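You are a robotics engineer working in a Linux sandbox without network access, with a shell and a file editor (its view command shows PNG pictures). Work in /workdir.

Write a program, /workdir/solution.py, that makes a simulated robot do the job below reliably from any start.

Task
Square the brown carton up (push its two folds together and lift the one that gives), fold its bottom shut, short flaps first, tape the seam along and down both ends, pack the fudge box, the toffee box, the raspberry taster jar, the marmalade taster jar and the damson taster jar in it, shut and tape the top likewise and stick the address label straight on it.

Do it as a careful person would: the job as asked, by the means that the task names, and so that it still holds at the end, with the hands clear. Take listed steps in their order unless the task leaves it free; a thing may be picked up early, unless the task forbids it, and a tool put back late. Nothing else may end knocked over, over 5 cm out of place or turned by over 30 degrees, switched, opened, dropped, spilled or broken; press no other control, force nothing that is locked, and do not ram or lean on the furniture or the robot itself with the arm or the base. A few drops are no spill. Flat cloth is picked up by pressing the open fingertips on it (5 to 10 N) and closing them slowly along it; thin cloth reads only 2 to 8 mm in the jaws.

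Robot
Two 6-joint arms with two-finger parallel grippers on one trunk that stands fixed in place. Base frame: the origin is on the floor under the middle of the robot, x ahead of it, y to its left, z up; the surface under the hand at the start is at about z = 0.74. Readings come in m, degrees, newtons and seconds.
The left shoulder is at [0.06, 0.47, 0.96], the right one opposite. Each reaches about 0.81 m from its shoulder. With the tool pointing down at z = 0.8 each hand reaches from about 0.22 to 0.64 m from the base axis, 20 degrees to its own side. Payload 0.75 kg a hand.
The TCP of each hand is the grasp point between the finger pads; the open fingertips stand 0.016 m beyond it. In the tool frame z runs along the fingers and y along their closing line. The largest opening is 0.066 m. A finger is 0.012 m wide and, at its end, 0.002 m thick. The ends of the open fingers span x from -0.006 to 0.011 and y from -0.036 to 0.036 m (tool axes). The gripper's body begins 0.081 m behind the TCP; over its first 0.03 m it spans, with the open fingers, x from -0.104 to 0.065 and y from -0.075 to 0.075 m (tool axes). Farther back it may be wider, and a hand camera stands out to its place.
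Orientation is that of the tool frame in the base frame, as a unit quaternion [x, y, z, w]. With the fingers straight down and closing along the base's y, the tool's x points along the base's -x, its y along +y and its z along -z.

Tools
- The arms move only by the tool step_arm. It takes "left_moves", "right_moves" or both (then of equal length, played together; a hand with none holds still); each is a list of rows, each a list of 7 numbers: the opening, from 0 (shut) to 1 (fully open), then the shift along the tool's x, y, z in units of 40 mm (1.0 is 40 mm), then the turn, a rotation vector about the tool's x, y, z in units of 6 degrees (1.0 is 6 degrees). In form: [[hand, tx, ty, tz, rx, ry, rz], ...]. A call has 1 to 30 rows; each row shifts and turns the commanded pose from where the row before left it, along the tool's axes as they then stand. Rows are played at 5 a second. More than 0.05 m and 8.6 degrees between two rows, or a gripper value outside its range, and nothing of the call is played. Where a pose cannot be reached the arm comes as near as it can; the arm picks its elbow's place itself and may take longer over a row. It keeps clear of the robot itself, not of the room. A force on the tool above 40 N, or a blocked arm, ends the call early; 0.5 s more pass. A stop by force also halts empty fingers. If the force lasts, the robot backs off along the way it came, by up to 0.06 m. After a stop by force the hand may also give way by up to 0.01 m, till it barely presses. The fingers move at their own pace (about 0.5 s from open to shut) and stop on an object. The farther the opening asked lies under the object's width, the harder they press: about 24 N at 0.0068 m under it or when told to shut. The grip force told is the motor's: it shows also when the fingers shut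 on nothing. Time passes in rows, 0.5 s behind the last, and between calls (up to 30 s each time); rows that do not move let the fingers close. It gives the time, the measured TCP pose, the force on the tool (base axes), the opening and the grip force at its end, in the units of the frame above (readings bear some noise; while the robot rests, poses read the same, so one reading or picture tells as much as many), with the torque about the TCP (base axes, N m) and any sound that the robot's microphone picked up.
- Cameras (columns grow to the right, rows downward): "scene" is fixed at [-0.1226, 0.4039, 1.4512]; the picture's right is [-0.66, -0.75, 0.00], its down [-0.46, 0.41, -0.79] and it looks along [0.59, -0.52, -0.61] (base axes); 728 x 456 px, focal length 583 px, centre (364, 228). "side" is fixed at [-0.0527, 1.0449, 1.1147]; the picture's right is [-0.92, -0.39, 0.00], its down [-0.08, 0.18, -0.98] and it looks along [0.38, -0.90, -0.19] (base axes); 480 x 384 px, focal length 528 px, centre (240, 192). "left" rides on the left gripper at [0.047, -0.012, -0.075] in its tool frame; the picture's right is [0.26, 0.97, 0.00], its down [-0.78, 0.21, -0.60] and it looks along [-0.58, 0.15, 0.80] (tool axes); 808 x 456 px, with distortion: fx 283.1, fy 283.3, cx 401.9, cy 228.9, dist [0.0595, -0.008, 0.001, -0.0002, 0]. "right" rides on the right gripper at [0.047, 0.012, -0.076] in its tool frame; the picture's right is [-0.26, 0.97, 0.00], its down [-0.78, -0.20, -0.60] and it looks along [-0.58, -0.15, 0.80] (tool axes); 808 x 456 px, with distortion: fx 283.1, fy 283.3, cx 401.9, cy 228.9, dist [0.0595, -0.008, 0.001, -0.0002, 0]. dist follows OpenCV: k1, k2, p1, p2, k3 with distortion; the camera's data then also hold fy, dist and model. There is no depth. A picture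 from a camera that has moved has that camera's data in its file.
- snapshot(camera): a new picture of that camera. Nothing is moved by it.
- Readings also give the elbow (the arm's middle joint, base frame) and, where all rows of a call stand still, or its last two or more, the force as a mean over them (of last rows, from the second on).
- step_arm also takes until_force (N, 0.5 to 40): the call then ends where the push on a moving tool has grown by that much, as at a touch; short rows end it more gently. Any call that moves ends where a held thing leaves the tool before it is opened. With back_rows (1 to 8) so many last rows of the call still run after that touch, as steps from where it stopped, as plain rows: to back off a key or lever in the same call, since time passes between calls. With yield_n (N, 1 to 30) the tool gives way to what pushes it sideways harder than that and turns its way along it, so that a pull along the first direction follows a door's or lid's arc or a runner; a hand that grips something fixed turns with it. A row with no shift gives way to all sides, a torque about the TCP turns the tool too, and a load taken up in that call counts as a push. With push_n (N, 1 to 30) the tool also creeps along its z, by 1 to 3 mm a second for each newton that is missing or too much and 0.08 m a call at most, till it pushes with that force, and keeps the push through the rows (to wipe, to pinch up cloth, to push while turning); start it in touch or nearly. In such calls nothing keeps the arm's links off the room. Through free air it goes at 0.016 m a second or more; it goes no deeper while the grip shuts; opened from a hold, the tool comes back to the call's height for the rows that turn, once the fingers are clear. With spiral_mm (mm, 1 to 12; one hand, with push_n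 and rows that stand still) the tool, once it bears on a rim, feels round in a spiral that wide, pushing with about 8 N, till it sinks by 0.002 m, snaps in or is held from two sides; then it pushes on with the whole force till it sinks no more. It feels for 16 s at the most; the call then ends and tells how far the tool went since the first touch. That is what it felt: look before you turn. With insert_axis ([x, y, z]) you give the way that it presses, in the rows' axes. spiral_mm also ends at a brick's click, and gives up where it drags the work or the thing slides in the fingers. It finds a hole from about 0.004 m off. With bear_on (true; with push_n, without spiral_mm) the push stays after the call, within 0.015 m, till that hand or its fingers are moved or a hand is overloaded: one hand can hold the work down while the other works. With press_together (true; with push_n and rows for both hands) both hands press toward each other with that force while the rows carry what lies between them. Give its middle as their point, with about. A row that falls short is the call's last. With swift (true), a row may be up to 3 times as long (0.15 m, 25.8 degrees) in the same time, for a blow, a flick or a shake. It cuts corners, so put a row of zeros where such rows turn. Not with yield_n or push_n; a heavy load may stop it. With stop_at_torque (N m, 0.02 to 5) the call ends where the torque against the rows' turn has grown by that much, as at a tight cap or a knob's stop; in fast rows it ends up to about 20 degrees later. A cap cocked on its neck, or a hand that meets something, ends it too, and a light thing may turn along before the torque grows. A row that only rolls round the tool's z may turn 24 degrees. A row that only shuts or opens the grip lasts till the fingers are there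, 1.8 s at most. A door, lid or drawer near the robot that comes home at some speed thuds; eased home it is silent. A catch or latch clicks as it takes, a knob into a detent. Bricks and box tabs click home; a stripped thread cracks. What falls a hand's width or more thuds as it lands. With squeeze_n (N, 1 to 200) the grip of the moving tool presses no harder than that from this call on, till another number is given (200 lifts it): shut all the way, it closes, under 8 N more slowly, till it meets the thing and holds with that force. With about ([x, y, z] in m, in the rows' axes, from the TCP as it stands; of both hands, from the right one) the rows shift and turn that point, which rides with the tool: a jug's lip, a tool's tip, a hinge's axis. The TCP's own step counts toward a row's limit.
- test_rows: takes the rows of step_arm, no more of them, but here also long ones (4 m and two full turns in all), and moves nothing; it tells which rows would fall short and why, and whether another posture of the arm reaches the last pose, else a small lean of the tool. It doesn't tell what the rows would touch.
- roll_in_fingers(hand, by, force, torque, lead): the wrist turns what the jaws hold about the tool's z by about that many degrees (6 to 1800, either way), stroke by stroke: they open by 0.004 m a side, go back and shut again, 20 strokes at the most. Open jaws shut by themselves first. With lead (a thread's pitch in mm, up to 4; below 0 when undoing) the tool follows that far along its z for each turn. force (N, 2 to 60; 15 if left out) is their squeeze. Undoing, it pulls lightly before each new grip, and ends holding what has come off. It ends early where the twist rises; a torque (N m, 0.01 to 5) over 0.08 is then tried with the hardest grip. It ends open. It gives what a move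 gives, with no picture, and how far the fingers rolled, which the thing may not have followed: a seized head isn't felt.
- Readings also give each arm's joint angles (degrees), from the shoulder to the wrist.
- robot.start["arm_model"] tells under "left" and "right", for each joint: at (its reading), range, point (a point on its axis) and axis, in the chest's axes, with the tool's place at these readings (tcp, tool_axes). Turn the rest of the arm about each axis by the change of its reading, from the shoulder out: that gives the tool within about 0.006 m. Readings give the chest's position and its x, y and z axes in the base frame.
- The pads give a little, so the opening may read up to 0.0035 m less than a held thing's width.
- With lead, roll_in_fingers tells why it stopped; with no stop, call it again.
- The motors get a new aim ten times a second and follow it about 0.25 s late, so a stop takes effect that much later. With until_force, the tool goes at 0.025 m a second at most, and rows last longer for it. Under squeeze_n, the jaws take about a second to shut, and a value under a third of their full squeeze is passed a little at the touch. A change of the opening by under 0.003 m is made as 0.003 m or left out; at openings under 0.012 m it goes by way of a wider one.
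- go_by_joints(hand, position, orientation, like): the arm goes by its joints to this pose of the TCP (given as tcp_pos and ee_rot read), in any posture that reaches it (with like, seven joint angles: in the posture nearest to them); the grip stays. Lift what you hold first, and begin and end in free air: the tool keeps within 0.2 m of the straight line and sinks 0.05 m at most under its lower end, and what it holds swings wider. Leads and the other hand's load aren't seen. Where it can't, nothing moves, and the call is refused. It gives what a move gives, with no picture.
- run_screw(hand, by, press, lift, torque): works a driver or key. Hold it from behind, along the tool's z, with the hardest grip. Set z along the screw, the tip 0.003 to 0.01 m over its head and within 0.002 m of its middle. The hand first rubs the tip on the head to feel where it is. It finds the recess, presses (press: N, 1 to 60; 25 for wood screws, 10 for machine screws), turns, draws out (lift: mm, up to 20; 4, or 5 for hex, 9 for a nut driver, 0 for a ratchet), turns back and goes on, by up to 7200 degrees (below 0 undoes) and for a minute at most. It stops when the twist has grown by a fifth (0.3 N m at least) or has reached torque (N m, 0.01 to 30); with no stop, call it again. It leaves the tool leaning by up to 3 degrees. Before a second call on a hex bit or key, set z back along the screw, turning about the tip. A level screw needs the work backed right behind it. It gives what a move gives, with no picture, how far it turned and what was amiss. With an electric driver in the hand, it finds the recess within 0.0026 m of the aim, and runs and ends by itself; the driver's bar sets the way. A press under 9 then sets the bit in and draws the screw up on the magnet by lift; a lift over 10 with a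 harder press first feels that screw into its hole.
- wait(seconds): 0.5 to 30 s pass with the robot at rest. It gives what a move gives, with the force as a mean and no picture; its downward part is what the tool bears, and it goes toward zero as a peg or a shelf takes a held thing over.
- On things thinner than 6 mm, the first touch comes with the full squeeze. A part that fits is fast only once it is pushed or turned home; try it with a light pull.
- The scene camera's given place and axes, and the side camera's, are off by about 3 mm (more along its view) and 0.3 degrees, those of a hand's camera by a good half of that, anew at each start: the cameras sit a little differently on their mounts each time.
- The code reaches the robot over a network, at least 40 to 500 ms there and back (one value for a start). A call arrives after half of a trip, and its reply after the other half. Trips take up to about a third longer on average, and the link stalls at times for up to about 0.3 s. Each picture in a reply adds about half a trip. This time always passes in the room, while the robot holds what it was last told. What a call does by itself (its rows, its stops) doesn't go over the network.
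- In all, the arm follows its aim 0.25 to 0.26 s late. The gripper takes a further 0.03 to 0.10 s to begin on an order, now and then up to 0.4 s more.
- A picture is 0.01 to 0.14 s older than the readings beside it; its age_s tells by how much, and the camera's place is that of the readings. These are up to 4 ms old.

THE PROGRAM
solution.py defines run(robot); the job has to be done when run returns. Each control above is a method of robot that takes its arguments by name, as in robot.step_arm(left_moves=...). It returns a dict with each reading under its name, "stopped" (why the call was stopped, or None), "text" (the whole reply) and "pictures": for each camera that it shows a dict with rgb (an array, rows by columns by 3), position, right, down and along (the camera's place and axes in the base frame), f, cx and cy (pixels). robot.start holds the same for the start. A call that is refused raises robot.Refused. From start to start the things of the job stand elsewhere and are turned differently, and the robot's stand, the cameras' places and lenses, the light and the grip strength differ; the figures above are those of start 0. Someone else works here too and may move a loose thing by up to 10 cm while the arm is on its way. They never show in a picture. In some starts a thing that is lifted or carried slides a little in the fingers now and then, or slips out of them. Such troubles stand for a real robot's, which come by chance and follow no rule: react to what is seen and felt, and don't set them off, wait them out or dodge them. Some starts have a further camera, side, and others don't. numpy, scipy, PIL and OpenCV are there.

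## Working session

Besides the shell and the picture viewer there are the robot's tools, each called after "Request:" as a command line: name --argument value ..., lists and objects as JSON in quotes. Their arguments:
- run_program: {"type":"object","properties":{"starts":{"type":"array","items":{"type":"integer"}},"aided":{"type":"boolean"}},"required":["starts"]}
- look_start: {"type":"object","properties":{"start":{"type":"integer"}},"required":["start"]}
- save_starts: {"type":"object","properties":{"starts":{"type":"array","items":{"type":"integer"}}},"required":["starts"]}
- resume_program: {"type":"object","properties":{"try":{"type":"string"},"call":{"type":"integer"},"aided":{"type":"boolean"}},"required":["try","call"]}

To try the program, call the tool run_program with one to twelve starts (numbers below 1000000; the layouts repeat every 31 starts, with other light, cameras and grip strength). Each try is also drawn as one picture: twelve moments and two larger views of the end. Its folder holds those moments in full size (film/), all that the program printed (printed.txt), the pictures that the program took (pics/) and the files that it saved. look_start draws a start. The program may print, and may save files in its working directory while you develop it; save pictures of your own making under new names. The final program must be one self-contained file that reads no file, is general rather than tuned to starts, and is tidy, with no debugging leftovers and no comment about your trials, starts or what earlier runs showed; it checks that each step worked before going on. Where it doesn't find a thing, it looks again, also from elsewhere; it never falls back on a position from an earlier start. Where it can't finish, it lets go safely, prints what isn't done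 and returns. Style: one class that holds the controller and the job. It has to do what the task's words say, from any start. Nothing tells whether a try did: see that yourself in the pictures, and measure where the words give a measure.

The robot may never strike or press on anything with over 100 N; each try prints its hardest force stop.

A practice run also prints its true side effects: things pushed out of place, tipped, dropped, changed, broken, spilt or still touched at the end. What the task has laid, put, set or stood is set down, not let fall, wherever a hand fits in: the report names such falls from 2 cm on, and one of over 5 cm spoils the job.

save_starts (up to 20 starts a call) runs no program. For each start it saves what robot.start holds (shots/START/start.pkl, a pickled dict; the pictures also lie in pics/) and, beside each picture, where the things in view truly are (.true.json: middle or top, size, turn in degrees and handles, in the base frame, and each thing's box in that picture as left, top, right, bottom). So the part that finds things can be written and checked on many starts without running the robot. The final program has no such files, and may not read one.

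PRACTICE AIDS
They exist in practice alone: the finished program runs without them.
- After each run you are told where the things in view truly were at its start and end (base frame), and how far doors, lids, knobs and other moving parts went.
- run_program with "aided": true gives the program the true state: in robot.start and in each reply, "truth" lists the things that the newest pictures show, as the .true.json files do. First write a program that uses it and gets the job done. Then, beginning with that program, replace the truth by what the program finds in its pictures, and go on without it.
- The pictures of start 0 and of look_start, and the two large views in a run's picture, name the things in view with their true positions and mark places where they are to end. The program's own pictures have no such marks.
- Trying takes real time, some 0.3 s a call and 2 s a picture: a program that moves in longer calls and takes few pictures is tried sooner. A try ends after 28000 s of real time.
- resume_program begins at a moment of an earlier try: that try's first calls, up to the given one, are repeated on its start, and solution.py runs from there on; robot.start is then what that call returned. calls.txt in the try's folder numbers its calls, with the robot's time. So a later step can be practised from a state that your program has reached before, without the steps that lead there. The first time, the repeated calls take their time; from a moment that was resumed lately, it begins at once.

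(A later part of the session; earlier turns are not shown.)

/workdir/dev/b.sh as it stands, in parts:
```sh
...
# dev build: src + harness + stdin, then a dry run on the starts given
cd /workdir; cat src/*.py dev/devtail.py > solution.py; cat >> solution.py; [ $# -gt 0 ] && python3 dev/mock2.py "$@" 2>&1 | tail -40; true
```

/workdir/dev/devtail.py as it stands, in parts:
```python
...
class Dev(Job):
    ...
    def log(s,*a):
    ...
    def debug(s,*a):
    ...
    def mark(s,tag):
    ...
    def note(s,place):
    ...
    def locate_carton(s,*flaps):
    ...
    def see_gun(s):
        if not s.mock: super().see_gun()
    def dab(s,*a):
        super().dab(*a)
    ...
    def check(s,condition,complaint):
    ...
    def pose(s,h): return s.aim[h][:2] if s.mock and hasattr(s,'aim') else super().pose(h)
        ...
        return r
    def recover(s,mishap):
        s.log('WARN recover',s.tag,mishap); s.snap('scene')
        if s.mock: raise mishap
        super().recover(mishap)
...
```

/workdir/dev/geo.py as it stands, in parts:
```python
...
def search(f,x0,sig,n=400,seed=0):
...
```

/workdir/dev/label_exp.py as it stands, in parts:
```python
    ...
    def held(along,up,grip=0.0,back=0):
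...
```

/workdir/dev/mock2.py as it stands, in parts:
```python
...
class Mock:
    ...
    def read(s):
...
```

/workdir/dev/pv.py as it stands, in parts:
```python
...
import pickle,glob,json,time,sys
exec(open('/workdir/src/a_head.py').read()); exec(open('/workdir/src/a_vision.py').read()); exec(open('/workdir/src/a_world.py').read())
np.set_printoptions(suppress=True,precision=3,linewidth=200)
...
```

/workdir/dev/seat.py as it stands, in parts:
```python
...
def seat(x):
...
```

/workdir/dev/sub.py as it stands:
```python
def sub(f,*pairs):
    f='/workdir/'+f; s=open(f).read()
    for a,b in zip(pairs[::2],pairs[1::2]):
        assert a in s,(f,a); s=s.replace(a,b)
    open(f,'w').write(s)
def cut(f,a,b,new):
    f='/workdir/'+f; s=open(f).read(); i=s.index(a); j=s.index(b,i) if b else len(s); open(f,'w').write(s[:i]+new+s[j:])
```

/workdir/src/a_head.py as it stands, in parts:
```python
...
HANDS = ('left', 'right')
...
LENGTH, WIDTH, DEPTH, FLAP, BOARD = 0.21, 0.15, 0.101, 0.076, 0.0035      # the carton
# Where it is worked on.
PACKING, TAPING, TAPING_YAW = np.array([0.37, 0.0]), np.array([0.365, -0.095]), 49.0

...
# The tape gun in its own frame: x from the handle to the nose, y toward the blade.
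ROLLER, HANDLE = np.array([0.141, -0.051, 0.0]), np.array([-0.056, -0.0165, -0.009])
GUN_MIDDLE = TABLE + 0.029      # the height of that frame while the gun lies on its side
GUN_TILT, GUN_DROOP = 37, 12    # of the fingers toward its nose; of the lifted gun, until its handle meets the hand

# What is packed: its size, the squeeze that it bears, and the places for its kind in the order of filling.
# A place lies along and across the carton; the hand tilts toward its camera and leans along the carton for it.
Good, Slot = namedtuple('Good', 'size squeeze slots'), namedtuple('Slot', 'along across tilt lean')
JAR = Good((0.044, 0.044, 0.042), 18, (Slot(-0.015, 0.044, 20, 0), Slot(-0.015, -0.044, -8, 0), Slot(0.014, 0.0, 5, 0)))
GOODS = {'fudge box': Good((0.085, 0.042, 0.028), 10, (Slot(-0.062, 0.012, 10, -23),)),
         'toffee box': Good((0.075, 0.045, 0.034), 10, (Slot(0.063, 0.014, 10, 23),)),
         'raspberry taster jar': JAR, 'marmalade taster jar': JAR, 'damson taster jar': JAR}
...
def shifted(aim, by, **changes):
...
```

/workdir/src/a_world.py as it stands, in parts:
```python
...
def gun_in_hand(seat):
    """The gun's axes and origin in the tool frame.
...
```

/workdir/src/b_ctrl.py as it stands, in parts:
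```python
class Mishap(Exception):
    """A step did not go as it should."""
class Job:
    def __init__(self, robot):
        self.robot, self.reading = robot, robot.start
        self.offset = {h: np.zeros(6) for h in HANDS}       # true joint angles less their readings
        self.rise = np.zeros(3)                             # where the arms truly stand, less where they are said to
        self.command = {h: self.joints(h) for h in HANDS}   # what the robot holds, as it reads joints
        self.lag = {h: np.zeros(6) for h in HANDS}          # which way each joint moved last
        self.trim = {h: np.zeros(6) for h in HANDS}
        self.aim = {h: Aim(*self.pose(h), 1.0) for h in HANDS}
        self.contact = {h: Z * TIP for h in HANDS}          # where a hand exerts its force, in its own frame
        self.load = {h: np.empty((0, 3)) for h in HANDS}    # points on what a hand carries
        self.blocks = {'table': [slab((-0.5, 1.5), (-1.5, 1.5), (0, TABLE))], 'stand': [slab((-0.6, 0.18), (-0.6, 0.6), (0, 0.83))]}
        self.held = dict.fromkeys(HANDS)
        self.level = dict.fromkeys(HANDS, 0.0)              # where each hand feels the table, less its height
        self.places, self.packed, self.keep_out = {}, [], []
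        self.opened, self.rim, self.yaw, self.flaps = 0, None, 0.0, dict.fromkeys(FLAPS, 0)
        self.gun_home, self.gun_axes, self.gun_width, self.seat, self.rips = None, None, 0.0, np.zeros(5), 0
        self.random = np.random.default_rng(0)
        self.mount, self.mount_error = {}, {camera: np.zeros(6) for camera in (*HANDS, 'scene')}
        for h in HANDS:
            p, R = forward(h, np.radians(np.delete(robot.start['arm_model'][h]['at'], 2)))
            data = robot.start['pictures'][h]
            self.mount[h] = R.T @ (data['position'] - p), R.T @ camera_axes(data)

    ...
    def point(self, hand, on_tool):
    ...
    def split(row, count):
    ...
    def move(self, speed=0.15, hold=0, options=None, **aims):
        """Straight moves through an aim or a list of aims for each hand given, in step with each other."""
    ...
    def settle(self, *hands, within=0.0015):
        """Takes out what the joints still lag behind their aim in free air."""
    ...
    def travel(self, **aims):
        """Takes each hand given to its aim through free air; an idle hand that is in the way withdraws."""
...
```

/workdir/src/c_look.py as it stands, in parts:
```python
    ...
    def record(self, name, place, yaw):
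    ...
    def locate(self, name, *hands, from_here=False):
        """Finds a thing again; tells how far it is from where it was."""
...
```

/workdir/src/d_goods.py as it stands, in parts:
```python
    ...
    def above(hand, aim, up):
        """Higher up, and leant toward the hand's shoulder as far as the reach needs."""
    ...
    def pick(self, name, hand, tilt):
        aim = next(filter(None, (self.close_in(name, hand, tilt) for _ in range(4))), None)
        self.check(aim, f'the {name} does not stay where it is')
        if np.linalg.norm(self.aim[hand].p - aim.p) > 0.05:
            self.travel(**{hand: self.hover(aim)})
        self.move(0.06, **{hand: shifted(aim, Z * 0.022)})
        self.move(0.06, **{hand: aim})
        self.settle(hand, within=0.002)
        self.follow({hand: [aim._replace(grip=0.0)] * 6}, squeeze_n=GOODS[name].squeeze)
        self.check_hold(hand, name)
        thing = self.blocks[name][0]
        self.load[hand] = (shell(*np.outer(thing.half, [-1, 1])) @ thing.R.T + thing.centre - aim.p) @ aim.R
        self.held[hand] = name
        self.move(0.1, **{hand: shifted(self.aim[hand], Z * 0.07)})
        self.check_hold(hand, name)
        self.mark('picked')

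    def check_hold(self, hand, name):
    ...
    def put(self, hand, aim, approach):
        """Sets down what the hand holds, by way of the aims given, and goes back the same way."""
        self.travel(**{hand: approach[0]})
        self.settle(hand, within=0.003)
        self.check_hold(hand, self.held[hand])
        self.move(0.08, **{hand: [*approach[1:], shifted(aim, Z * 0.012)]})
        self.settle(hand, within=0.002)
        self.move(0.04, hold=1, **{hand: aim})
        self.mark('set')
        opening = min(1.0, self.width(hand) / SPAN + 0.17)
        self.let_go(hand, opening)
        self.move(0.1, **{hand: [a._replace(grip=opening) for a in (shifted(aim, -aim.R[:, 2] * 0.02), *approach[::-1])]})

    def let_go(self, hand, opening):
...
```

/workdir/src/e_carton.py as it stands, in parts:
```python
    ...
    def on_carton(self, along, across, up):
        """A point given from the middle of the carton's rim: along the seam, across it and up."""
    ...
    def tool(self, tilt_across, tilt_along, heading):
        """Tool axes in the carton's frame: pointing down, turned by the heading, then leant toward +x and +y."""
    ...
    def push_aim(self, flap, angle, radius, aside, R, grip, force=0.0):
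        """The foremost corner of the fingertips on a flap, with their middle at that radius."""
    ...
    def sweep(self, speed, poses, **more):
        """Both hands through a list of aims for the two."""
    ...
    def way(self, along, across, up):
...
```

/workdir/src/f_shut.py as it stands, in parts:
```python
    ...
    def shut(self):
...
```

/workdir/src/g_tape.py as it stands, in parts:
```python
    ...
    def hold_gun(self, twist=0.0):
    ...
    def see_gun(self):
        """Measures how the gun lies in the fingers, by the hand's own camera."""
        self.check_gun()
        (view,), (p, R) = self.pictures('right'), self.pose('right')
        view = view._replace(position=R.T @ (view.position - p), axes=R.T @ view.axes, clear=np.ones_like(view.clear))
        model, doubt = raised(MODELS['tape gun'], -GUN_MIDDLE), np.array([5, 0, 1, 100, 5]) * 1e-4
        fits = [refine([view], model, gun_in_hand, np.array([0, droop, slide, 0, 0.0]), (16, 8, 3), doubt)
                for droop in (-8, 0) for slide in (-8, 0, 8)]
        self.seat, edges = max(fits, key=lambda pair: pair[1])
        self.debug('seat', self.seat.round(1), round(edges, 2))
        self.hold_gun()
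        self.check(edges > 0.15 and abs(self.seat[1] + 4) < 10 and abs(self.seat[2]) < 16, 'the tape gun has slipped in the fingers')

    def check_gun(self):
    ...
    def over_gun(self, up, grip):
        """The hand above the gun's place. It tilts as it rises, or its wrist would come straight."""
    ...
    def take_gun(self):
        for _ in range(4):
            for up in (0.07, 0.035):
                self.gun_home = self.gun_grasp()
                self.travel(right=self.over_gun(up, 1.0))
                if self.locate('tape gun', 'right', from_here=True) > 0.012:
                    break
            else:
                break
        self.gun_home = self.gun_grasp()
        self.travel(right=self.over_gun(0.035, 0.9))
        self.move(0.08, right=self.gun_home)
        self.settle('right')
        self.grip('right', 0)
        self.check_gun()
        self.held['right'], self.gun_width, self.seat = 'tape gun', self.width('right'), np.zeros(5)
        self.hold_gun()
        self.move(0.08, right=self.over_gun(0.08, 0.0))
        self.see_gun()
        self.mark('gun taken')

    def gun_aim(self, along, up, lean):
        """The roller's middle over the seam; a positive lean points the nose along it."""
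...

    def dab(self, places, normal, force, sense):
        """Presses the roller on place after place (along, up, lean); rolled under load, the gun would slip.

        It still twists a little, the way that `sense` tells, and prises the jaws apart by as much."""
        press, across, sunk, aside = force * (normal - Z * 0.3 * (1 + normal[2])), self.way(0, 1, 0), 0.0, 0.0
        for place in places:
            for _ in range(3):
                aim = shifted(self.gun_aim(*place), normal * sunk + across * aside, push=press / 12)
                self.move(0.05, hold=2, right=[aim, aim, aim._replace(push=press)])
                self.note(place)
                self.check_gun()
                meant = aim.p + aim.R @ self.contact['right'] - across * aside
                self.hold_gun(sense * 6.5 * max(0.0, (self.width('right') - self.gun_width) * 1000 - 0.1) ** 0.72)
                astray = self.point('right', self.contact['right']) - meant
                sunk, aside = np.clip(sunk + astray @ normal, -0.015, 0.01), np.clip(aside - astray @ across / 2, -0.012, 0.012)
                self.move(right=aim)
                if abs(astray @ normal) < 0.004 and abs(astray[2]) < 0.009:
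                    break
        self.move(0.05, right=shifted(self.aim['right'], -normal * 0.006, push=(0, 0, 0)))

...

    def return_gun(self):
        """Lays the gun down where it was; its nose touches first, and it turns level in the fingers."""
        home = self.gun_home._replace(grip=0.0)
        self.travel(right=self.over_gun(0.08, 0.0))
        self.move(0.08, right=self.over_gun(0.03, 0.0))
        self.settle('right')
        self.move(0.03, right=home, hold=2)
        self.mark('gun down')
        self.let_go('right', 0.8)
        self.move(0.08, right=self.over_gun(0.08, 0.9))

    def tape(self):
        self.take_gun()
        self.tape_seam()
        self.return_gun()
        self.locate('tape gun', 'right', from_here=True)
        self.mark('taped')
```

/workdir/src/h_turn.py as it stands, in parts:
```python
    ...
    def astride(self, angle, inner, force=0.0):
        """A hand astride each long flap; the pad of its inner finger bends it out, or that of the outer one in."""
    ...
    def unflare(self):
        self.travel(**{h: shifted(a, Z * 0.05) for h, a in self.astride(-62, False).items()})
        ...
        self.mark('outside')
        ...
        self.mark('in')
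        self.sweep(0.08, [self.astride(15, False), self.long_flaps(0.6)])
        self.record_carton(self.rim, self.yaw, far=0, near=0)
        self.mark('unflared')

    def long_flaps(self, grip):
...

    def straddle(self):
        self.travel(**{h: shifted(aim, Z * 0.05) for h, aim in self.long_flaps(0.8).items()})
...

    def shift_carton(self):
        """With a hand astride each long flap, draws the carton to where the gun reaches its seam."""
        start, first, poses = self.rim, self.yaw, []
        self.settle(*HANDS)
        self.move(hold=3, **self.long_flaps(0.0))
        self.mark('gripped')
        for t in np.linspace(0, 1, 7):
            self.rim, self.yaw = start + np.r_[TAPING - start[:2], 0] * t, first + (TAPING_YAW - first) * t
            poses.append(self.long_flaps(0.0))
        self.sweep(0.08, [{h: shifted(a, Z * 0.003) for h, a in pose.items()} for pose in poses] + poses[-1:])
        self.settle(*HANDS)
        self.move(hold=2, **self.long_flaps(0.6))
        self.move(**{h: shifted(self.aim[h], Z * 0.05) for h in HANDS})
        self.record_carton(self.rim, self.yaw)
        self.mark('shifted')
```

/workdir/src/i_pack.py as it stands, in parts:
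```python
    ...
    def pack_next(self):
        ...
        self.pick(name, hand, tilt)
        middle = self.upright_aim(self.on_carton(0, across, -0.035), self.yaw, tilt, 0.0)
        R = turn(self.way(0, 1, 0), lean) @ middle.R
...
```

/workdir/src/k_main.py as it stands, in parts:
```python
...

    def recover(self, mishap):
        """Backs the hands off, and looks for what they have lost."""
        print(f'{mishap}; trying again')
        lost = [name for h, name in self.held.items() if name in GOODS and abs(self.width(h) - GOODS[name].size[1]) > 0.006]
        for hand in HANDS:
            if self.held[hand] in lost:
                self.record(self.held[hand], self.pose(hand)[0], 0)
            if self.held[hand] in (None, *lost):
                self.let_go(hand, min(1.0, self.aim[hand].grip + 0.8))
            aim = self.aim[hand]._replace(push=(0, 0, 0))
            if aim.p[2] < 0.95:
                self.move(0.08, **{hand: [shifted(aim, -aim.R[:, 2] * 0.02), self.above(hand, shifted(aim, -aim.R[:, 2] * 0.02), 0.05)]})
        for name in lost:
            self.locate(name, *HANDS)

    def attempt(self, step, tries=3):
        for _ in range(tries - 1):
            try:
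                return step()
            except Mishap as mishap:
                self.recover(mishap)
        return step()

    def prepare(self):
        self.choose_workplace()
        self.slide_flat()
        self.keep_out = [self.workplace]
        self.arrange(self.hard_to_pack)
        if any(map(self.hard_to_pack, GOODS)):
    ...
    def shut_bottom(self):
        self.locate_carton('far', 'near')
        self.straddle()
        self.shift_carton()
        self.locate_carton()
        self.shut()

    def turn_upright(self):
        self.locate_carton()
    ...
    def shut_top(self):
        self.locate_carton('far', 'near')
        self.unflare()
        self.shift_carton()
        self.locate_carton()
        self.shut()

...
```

```bash
cd /workdir; export OMP_NUM_THREADS=1 OPENBLAS_NUM_THREADS=1; python3 - <<'EOF'
exec(open('dev/sub.py').read())
sub('src/a_head.py','np.array([-0.056, -0.0165, -0.009])','np.array([-0.046, -0.0165, -0.009])','GUN_TILT, GUN_DROOP = 37, 12 ','GUN_TILT, GUN_DROOP = 37, 3  ','-0.095]), 49.0','-0.095]), 50.0',
'(Slot(-0.015, 0.044, 20, 0), Slot(-0.015, -0.044, -8, 0), Slot(0.014, 0.0, 5, 0))','(Slot(-0.017, 0.047, 20, 0), Slot(-0.017, -0.045, -9, 0), Slot(0.011, 0.001, 5, 0))',
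'''
# What is packed''','''
# The seam is taped in four stretches. Each has a way for the roller to come by and places for it to press on, given
# along the seam, up from the rim and by the gun's lean; the way that it presses; and how often the tape rips on it.
Stretch = namedtuple('Stretch', 'way places along down rips')
END = LENGTH / 2 + 0.014
STRETCHES = (Stretch([(-END - 0.025, -0.04, 53), (-END - 0.012, -0.05, 54)],
                     [(-END, up, 55) for up in np.linspace(-0.05, -0.006, 5)], 6, 1.8, 3),
             Stretch([(-END - 0.006, 0.018, 40), (-0.1, 0.024, 15), (-0.099, 0.022, -10)],
                     [(along, 0.012, -10) for along in np.linspace(-0.099, -0.055, 5)], 0, 9, 3),
             Stretch([(-0.049, 0.022, -10)], [(along, 0.012, -10) for along in np.linspace(-0.049, 0.097, 14)], 0, 9, 9),
             Stretch([(0.11, 0.022, -25), (END + 0.01, 0.014, -48), (END + 0.009, -0.004, -67)],
                     [(END, up, -68 - up * 130) for up in np.linspace(-0.004, -0.048, 5)], -6, 1.8, 3))

# What is packed''')
sub('src/i_pack.py','self.on_carton(0, across, -0.035)','self.on_carton(0 if lean else along, across, -0.035)')
sub('src/g_tape.py','for droop in (-8, 0) for slide','for droop in (0, 8) for slide',
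'''        self.check(edges > 0.15 and abs(self.seat[1] + 4) < 10 and abs(self.seat[2]) < 16, 'the tape gun has slipped in the fingers')
''','''        return edges > 0.15 and -6 < self.seat[1] < 14 and self.seat[2] > -20
''','''        """Measures how the gun lies in the fingers, by the hand's own camera."""''','''        """Measures by the hand's own camera how the gun lies in the fingers; tells whether it can be used so."""''',
'''        self.see_gun()
        self.mark('gun taken')''','''        self.mark('gun taken')''')
cut('src/g_tape.py','    def dab(self','    def return_gun','''    def dab(self, stretch, harder):
        """Presses the roller on place after place; rolled under load, the gun would slip.

        It still twists a little, and prises the jaws apart by as much."""
        normal, across = self.way(np.sign(stretch.along), 0, 0) if stretch.along else -Z, self.way(0, 1, 0)
        press, sense, sunk, aside = self.way(stretch.along, 0, -stretch.down) * harder, -1 if stretch.along < 0 else 1, 0.0, 0.0
        for place in stretch.places:
            for _ in range(3):
                aim = shifted(self.gun_aim(*place), normal * sunk + across * aside, push=press / 12)
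                self.move(0.05, hold=2, right=[aim, aim, aim._replace(push=press)])
                self.note(place)
                self.check_gun()
                meant = aim.p + aim.R @ self.contact['right'] - across * aside
                self.hold_gun(sense * 6.5 * max(0.0, (self.width('right') - self.gun_width) * 1000 - 0.1) ** 0.72)
                astray = self.point('right', self.contact['right']) - meant
                sunk, aside = np.clip(sunk + astray @ normal, -0.015, 0.01), np.clip(aside - astray @ across / 2, -0.012, 0.012)
                self.move(right=aim)
                if abs(astray @ normal) < 0.004 and abs(astray[2]) < 0.009:
                    break
        self.move(0.05, right=shifted(self.aim['right'], -normal * 0.008, push=(0, 0, 0)))

    def tape_stretch(self, stretch):
        """Dabs until the tape has been heard to come off the roll as often as it should."""
        self.move(0.05, right=[self.gun_aim(*place) for place in stretch.way])
        for harder in (1, 1.15, 1.3):
            self.check(self.see_gun(), 'the tape gun has slipped in the fingers')
            self.move(0.05, right=self.gun_aim(*stretch.way[-1]))
            self.settle('right')
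            self.rips = 0
            self.dab(stretch, harder)
            self.debug('rips', self.rips, 'of', stretch.rips)
            if self.rips >= stretch.rips - (harder > 1.2):
                return
        self.seat = None
        raise Mishap('the tape does not stick')

    def hold_flaps(self, aim):
        self.held['left'], self.weight = 'flaps', aim
        self.move(0.08, left=aim)

    def step_aside(self):
        """The left hand leaves the seam, which the tape now holds, and steadies the carton by its far flap."""
        left, beside = self.weight._replace(push=(0, 0, 0)), self.push_aim('far', 90, 0.02, 0.03, self.tool(32, 10, 0), 0.0)
        self.move(left=[left, shifted(left, self.way(0.03, 0, 0.04)), shifted(left, self.way(0.03, 0.08, 0.04)), shifted(beside, Z * 0.04), beside])
        self.hold_flaps(beside._replace(push=-Z * 10))

    def tape_on(self):
        """Tapes the stretches that are left: up the first end, along the top and down the last end."""
        self.hold_flaps(self.weight)
        if self.held['right'] and (self.seat is None or not self.see_gun()):
            self.return_gun()
        if not self.held['right']:
            self.take_gun()
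            self.check(self.see_gun(), 'the tape gun has slipped in the fingers')
        along, up, lean = self.untaped[0].way[0]
        self.travel(right=self.gun_aim(along, up + 0.025 * (up > 0), lean))
        while self.untaped:
            if len(self.untaped) == 2 and self.weight.grip:
                self.step_aside()
            self.tape_stretch(self.untaped[0])
            self.mark(f'stretch {len(self.untaped)}')
            self.untaped.pop(0)

''')
cut('src/g_tape.py','    def return_gun','','''    def return_gun(self):
        """Lays the gun down where it was; its nose touches first, and it turns level in the fingers."""
        self.travel(right=self.over_gun(0.08, 0.0))
        self.see_gun()
        slid = self.gun_home.R @ self.gun_axes @ X * self.seat[2] / 1000 * [1, 1, 0]
        self.move(0.08, right=shifted(self.over_gun(0.04, 0.0), slid))
        self.settle('right')
        self.move(0.03, right=shifted(self.gun_home, slid, grip=0.0), hold=2)
        self.mark('gun down')
        self.let_go('right', 0.8)
        self.move(0.08, right=self.over_gun(0.07, 1.0))
        self.locate('tape gun', 'right', from_here=True)

    def tape(self):
        self.untaped, self.weight = list(STRETCHES), self.aim['left']
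        self.attempt(self.tape_on, 5)
        self.move(0.08, right=[self.gun_aim(*place) for place in ((END + 0.02, -0.02, -50), (END + 0.035, 0.04, -15), (0.1, 0.08, 0))])
        self.hold_gun()
        left, self.held['left'] = self.weight._replace(push=(0, 0, 0)), None
        self.move(left=[left, shifted(left, self.way(0, 0.02, 0.06))])
        self.return_gun()
        self.mark('taped')
''')
sub('src/g_tape.py',"        self.seat = None\n        raise Mishap('the tape does not stick')","        self.return_gun()\n        raise Mishap('the tape does not stick')","(self.seat is None or not self.see_gun())","not self.see_gun()")
sub('src/b_ctrl.py',"        self.random = np","        self.untaped, self.weight = [], None                # stretches of the seam; the aim that holds the flaps down\n        self.taken_from = {}\n        self.random = np")
sub('src/d_goods.py',"        self.held[hand] = name\n","        self.held[hand], self.taken_from[hand] = name, aim._replace(grip=0.0)\n",
"        self.move(0.04, hold=1, **{hand: aim})\n","        self.move(0.04, hold=1, **{hand: aim})\n        self.check_hold(hand, self.held[hand])\n")
cut('src/k_main.py','    def recover','    def attempt','''    def recover(self, mishap):
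        """Backs the hands off, puts back what they carry and looks for what they have lost."""
        print(f'{mishap}; trying again')
        lost = []
        for hand, name in self.held.items():
            width = GOODS[name].size[1] if name in GOODS else 0.024 if name == 'tape gun' else None
            if width and abs(self.width(hand) - width) > 0.006:
                lost.append(name)
                place = self.pose(hand)[0] if name in GOODS else self.point(hand, gun_in_hand(self.seat)[1])
                self.record(name, place, self.places[name][1])
                self.held[hand] = None
            if not self.held[hand]:
                self.let_go(hand, min(1.0, self.aim[hand].grip + 0.3))
            if self.held[hand] != 'flaps':
                self.back_off(hand)
        for hand, name in self.held.items():
            if name in GOODS:
                self.put(hand, self.taken_from[hand], [shifted(self.taken_from[hand], Z * 0.07)])
        for name in lost:
            self.locate(name, *(hand for hand in HANDS if not self.held[hand]))

    def back_off(self, hand):
        aim = self.aim[hand]._replace(push=(0, 0, 0))
        away = self.gun_axes[:, 0] if self.held[hand] == 'tape gun' else Z
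        back = shifted(aim, -aim.R @ away * 0.015)
        self.move(0.08, **{hand: [back, self.above(hand, back, 0.05)] if aim.p[2] < 0.97 else back})

''')
sub('src/k_main.py','''        self.locate_carton('far', 'near')
        self.straddle()
        self.shift_carton()
        self.locate_carton()
        self.shut()
''','''        self.locate_carton()
        self.shift_carton()
        self.shut()
''','''        self.unflare()
        self.shift_carton()
        self.locate_carton()
''','''        self.unflare()
        self.locate_carton()
        self.shift_carton()
''')
sub('src/h_turn.py','''        self.sweep(0.08, [self.astride(15, False), self.long_flaps(0.6)])
''','''        self.sweep(0.08, [self.astride(15, False), self.long_flaps(0.8)])
        self.move(**{h: shifted(self.aim[h], Z * 0.05) for h in HANDS})
''')
cut('src/h_turn.py','    def straddle','        start, first, poses','''    def shift_carton(self):
        """Brings the carton to where the gun reaches its seam."""
        for tolerance in (1, 1, 1.5, 2):
            if np.linalg.norm(self.rim[:2] - TAPING) < 0.01 * tolerance and abs(self.yaw - TAPING_YAW) < 2 * tolerance:
                return
            self.draw_carton()
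            self.locate_carton()
        raise Mishap('the carton does not come to its place')

    def draw_carton(self):
        """Draws it by its long flaps."""
        self.travel(**{h: shifted(aim, Z * 0.05) for h, aim in self.long_flaps(0.8).items()})
        self.settle(*HANDS, within=0.003)
        self.move(0.08, **self.long_flaps(0.8))
''')
sub('dev/devtail.py',"        if not s.mock: super().see_gun()","        return s.mock or super().see_gun()")
EOF
cat > dev/dg.py <<'EOF'
"""digest of run logs: dg.py RUN..."""
import sys,re,glob
for run in sys.argv[1:]:
  for f in sorted(glob.glob(f'/workdir/runs/{run}*/log.txt')):
    o=[]; rips=[]
    for l in open(f):
        w=l.split()
        if len(w)<3: continue
        t=' '.join(w[2:])
        if w[2]=='==': o.append(f'[{w[4]}@{w[0]}]')
        elif w[2]=='rips': o.append(f'{w[3]}/{w[5]}')
        elif w[2]=='seat':
            s=[float(x) for x in re.findall(r'-?[\d.]+',t)]
            if abs(s[1])>3 or abs(s[2])>4 or s[5]<0.22: o.append(f'seat({s[1]:.0f},{s[2]:.0f},q{s[5]})')
        elif w[2] in('WARN','carried','dragged','swing','DBG'): o.append(re.sub(r'; the commanded pose is.*?one|stopped in row \d+ |\(the readings[^)]*\)|\'','',t)[:150].replace('carried','c').replace('dragged','d'))
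        elif w[2]=='find':
            m=re.search(r'moved\[(-?\d+),(-?\d+)\].*?(err\[(-?\d+),(-?\d+)\] (\S+))?$',t); mv=abs(int(m[1]))+abs(int(m[2]))
            if mv>25 or m[3] and (max(abs(int(m[4])),abs(int(m[5])))>5 or abs(float(m[6]))>2): o.append(f'{w[3][:4]}:mv{m[1]},{m[2]}'+(f' e{m[4]},{m[5]},{m[6]}' if m[3] else ''))
        elif w[2]=='goods' and len(w)==8: o.append(t)
        elif w[2]=='tube' and len(w)<8: o.append(t)
        elif w[2]=='shifted': o.append('shift')
        last=w[1] if w[1].endswith('s') else ''
    print(f.split('/')[-2],*o,last,'\n')
EOF
sh dev/b.sh 0 24 6 < /tmp/full.py
```

```text
0 done 13 930 s swing 0 1 0.75 carries 3
24 done 13 1007 s dragged tof 4 [62,-21] [57,-20] dragged fud 1 [60,4] [55,0] dragged fud 3 [55,0] [51,24] swing 0 1 0.75 carries 4
6 done 13 963 s DBG nudged 0.03 swing 10 1 0.71 carries 4
```

```bash
cd /workdir && ls && wc -l src/*
```

```text
__pycache__
ck
dev
pics
runs
shots
solution.py
src
start0
   217 src/a_head.py
   188 src/a_vision.py
   108 src/a_world.py
   225 src/b_ctrl.py
   189 src/c_look.py
   209 src/d_goods.py
   192 src/e_carton.py
    70 src/f_shut.py
   143 src/g_tape.py
   107 src/h_turn.py
    20 src/i_pack.py
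    86 src/j_label.py
    80 src/k_main.py
  1834 total
```

```bash
cd /workdir && cat src/k_main.py && cat dev/dg.py && ls dev && cat dev/b.sh
```

```text
    # ---------------------------------------------------------------- the job

    def recover(self, mishap):
        """Backs the hands off, puts back what they carry and looks for what they have lost."""
        print(f'{mishap}; trying again')
        lost = []
        for hand, name in self.held.items():
            width = GOODS[name].size[1] if name in GOODS else 0.024 if name == 'tape gun' else None
            if width and abs(self.width(hand) - width) > 0.006:
                lost.append(name)
                place = self.pose(hand)[0] if name in GOODS else self.point(hand, gun_in_hand(self.seat)[1])
                self.record(name, place, self.places[name][1])
                self.held[hand] = None
            if not self.held[hand]:
                self.let_go(hand, min(1.0, self.aim[hand].grip + 0.3))
            if self.held[hand] != 'flaps':
                self.back_off(hand)
        for hand, name in self.held.items():
            if name in GOODS:
                self.put(hand, self.taken_from[hand], [shifted(self.taken_from[hand], Z * 0.07)])
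        for name in lost:
            self.locate(name, *(hand for hand in HANDS if not self.held[hand]))

    def back_off(self, hand):
        aim = self.aim[hand]._replace(push=(0, 0, 0))
        away = self.gun_axes[:, 0] if self.held[hand] == 'tape gun' else Z
        back = shifted(aim, -aim.R @ away * 0.015)
        self.move(0.08, **{hand: [back, self.above(hand, back, 0.05)] if aim.p[2] < 0.97 else back})

    def attempt(self, step, tries=3):
        for _ in range(tries - 1):
            try:
                return step()
            except Mishap as mishap:
                self.recover(mishap)
        return step()

    def prepare(self):
        self.choose_workplace()
        self.slide_flat()
        self.keep_out = [self.workplace]
        self.arrange(self.hard_to_pack)
        if any(map(self.hard_to_pack, GOODS)):
            self.keep_out.append(slab((0, 1), (-1, 0), (TABLE, 1)))     # the right hand's side is too crowded
            self.arrange(self.hard_to_pack)

    def square_up(self):
        self.slide_flat()
        self.open_flat()

    def shut_bottom(self):
        self.locate_carton()
        self.shift_carton()
        self.shut()

    def turn_upright(self):
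        self.locate_carton()
        self.square_on()
        self.locate_carton()
        self.turn_over()

    def open_wide(self):
        self.locate_carton('far', 'near')
        self.flare()
        self.locate_carton(*FLAPS)

    def pack(self):
        while self.unpacked():
            self.attempt(self.pack_next, 5)

    def shut_top(self):
        self.locate_carton('far', 'near')
        self.unflare()
        self.locate_carton()
        self.shift_carton()
        self.shut()

    def withdraw(self):
        self.travel(**{h: self.rest_aim(h) for h in HANDS})
"""digest of run logs: dg.py RUN..."""
import sys,re,glob
for run in sys.argv[1:]:
  for f in sorted(glob.glob(f'/workdir/runs/{run}*/log.txt')):
    o=[]; rips=[]
    for l in open(f):
        w=l.split()
        if len(w)<3: continue
        t=' '.join(w[2:])
        if w[2]=='==': o.append(f'[{w[4]}@{w[0]}]')
        elif w[2]=='rips': o.append(f'{w[3]}/{w[5]}')
        elif w[2]=='seat':
            s=[float(x) for x in re.findall(r'-?[\d.]+',t)]
            if abs(s[1])>3 or abs(s[2])>4 or s[5]<0.22: o.append(f'seat({s[1]:.0f},{s[2]:.0f},q{s[5]})')
        elif w[2] in('WARN','carried','dragged','swing','DBG'): o.append(re.sub(r'; the commanded pose is.*?one|stopped in row \d+ |\(the readings[^)]*\)|\'','',t)[:150].replace('carried','c').replace('dragged','d'))
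        elif w[2]=='find':
            m=re.search(r'moved\[(-?\d+),(-?\d+)\].*?(err\[(-?\d+),(-?\d+)\] (\S+))?$',t); mv=abs(int(m[1]))+abs(int(m[2]))
            if mv>25 or m[3] and (max(abs(int(m[4])),abs(int(m[5])))>5 or abs(float(m[6]))>2): o.append(f'{w[3][:4]}:mv{m[1]},{m[2]}'+(f' e{m[4]},{m[5]},{m[6]}' if m[3] else ''))
        elif w[2]=='goods' and len(w)==8: o.append(t)
        elif w[2]=='tube' and len(w)<8: o.append(t)
        elif w[2]=='shifted': o.append('shift')
        last=w[1] if w[1].endswith('s') else ''
    print(f.split('/')[-2],*o,last,'\n')
__pycache__
all.sh
b.sh
ba.py
ba2.py
ba3.py
base0.py
cal0.py
cal1.py
close.py
crop.py
d1.py
d2.py
devtail.py
dg.py
extra.py
geo.py
kin.py
label_exp.py
last.sh
lay.py
layouts.pkl
lg.sh
mk.sh
mock.py
mock2.py
mont.py
pf.py
pic.py
plan.py
pt1.py
pt2.py
pv.py
seat.py
square_exp.py
sub.py
tape.py
truecam.py
view.py
vw.py
#!/bin/sh
# dev build: src + harness + stdin, then a dry run on the starts given
cd /workdir; cat src/*.py dev/devtail.py > solution.py; cat >> solution.py; [ $# -gt 0 ] && python3 dev/mock2.py "$@" 2>&1 | tail -40; true
```

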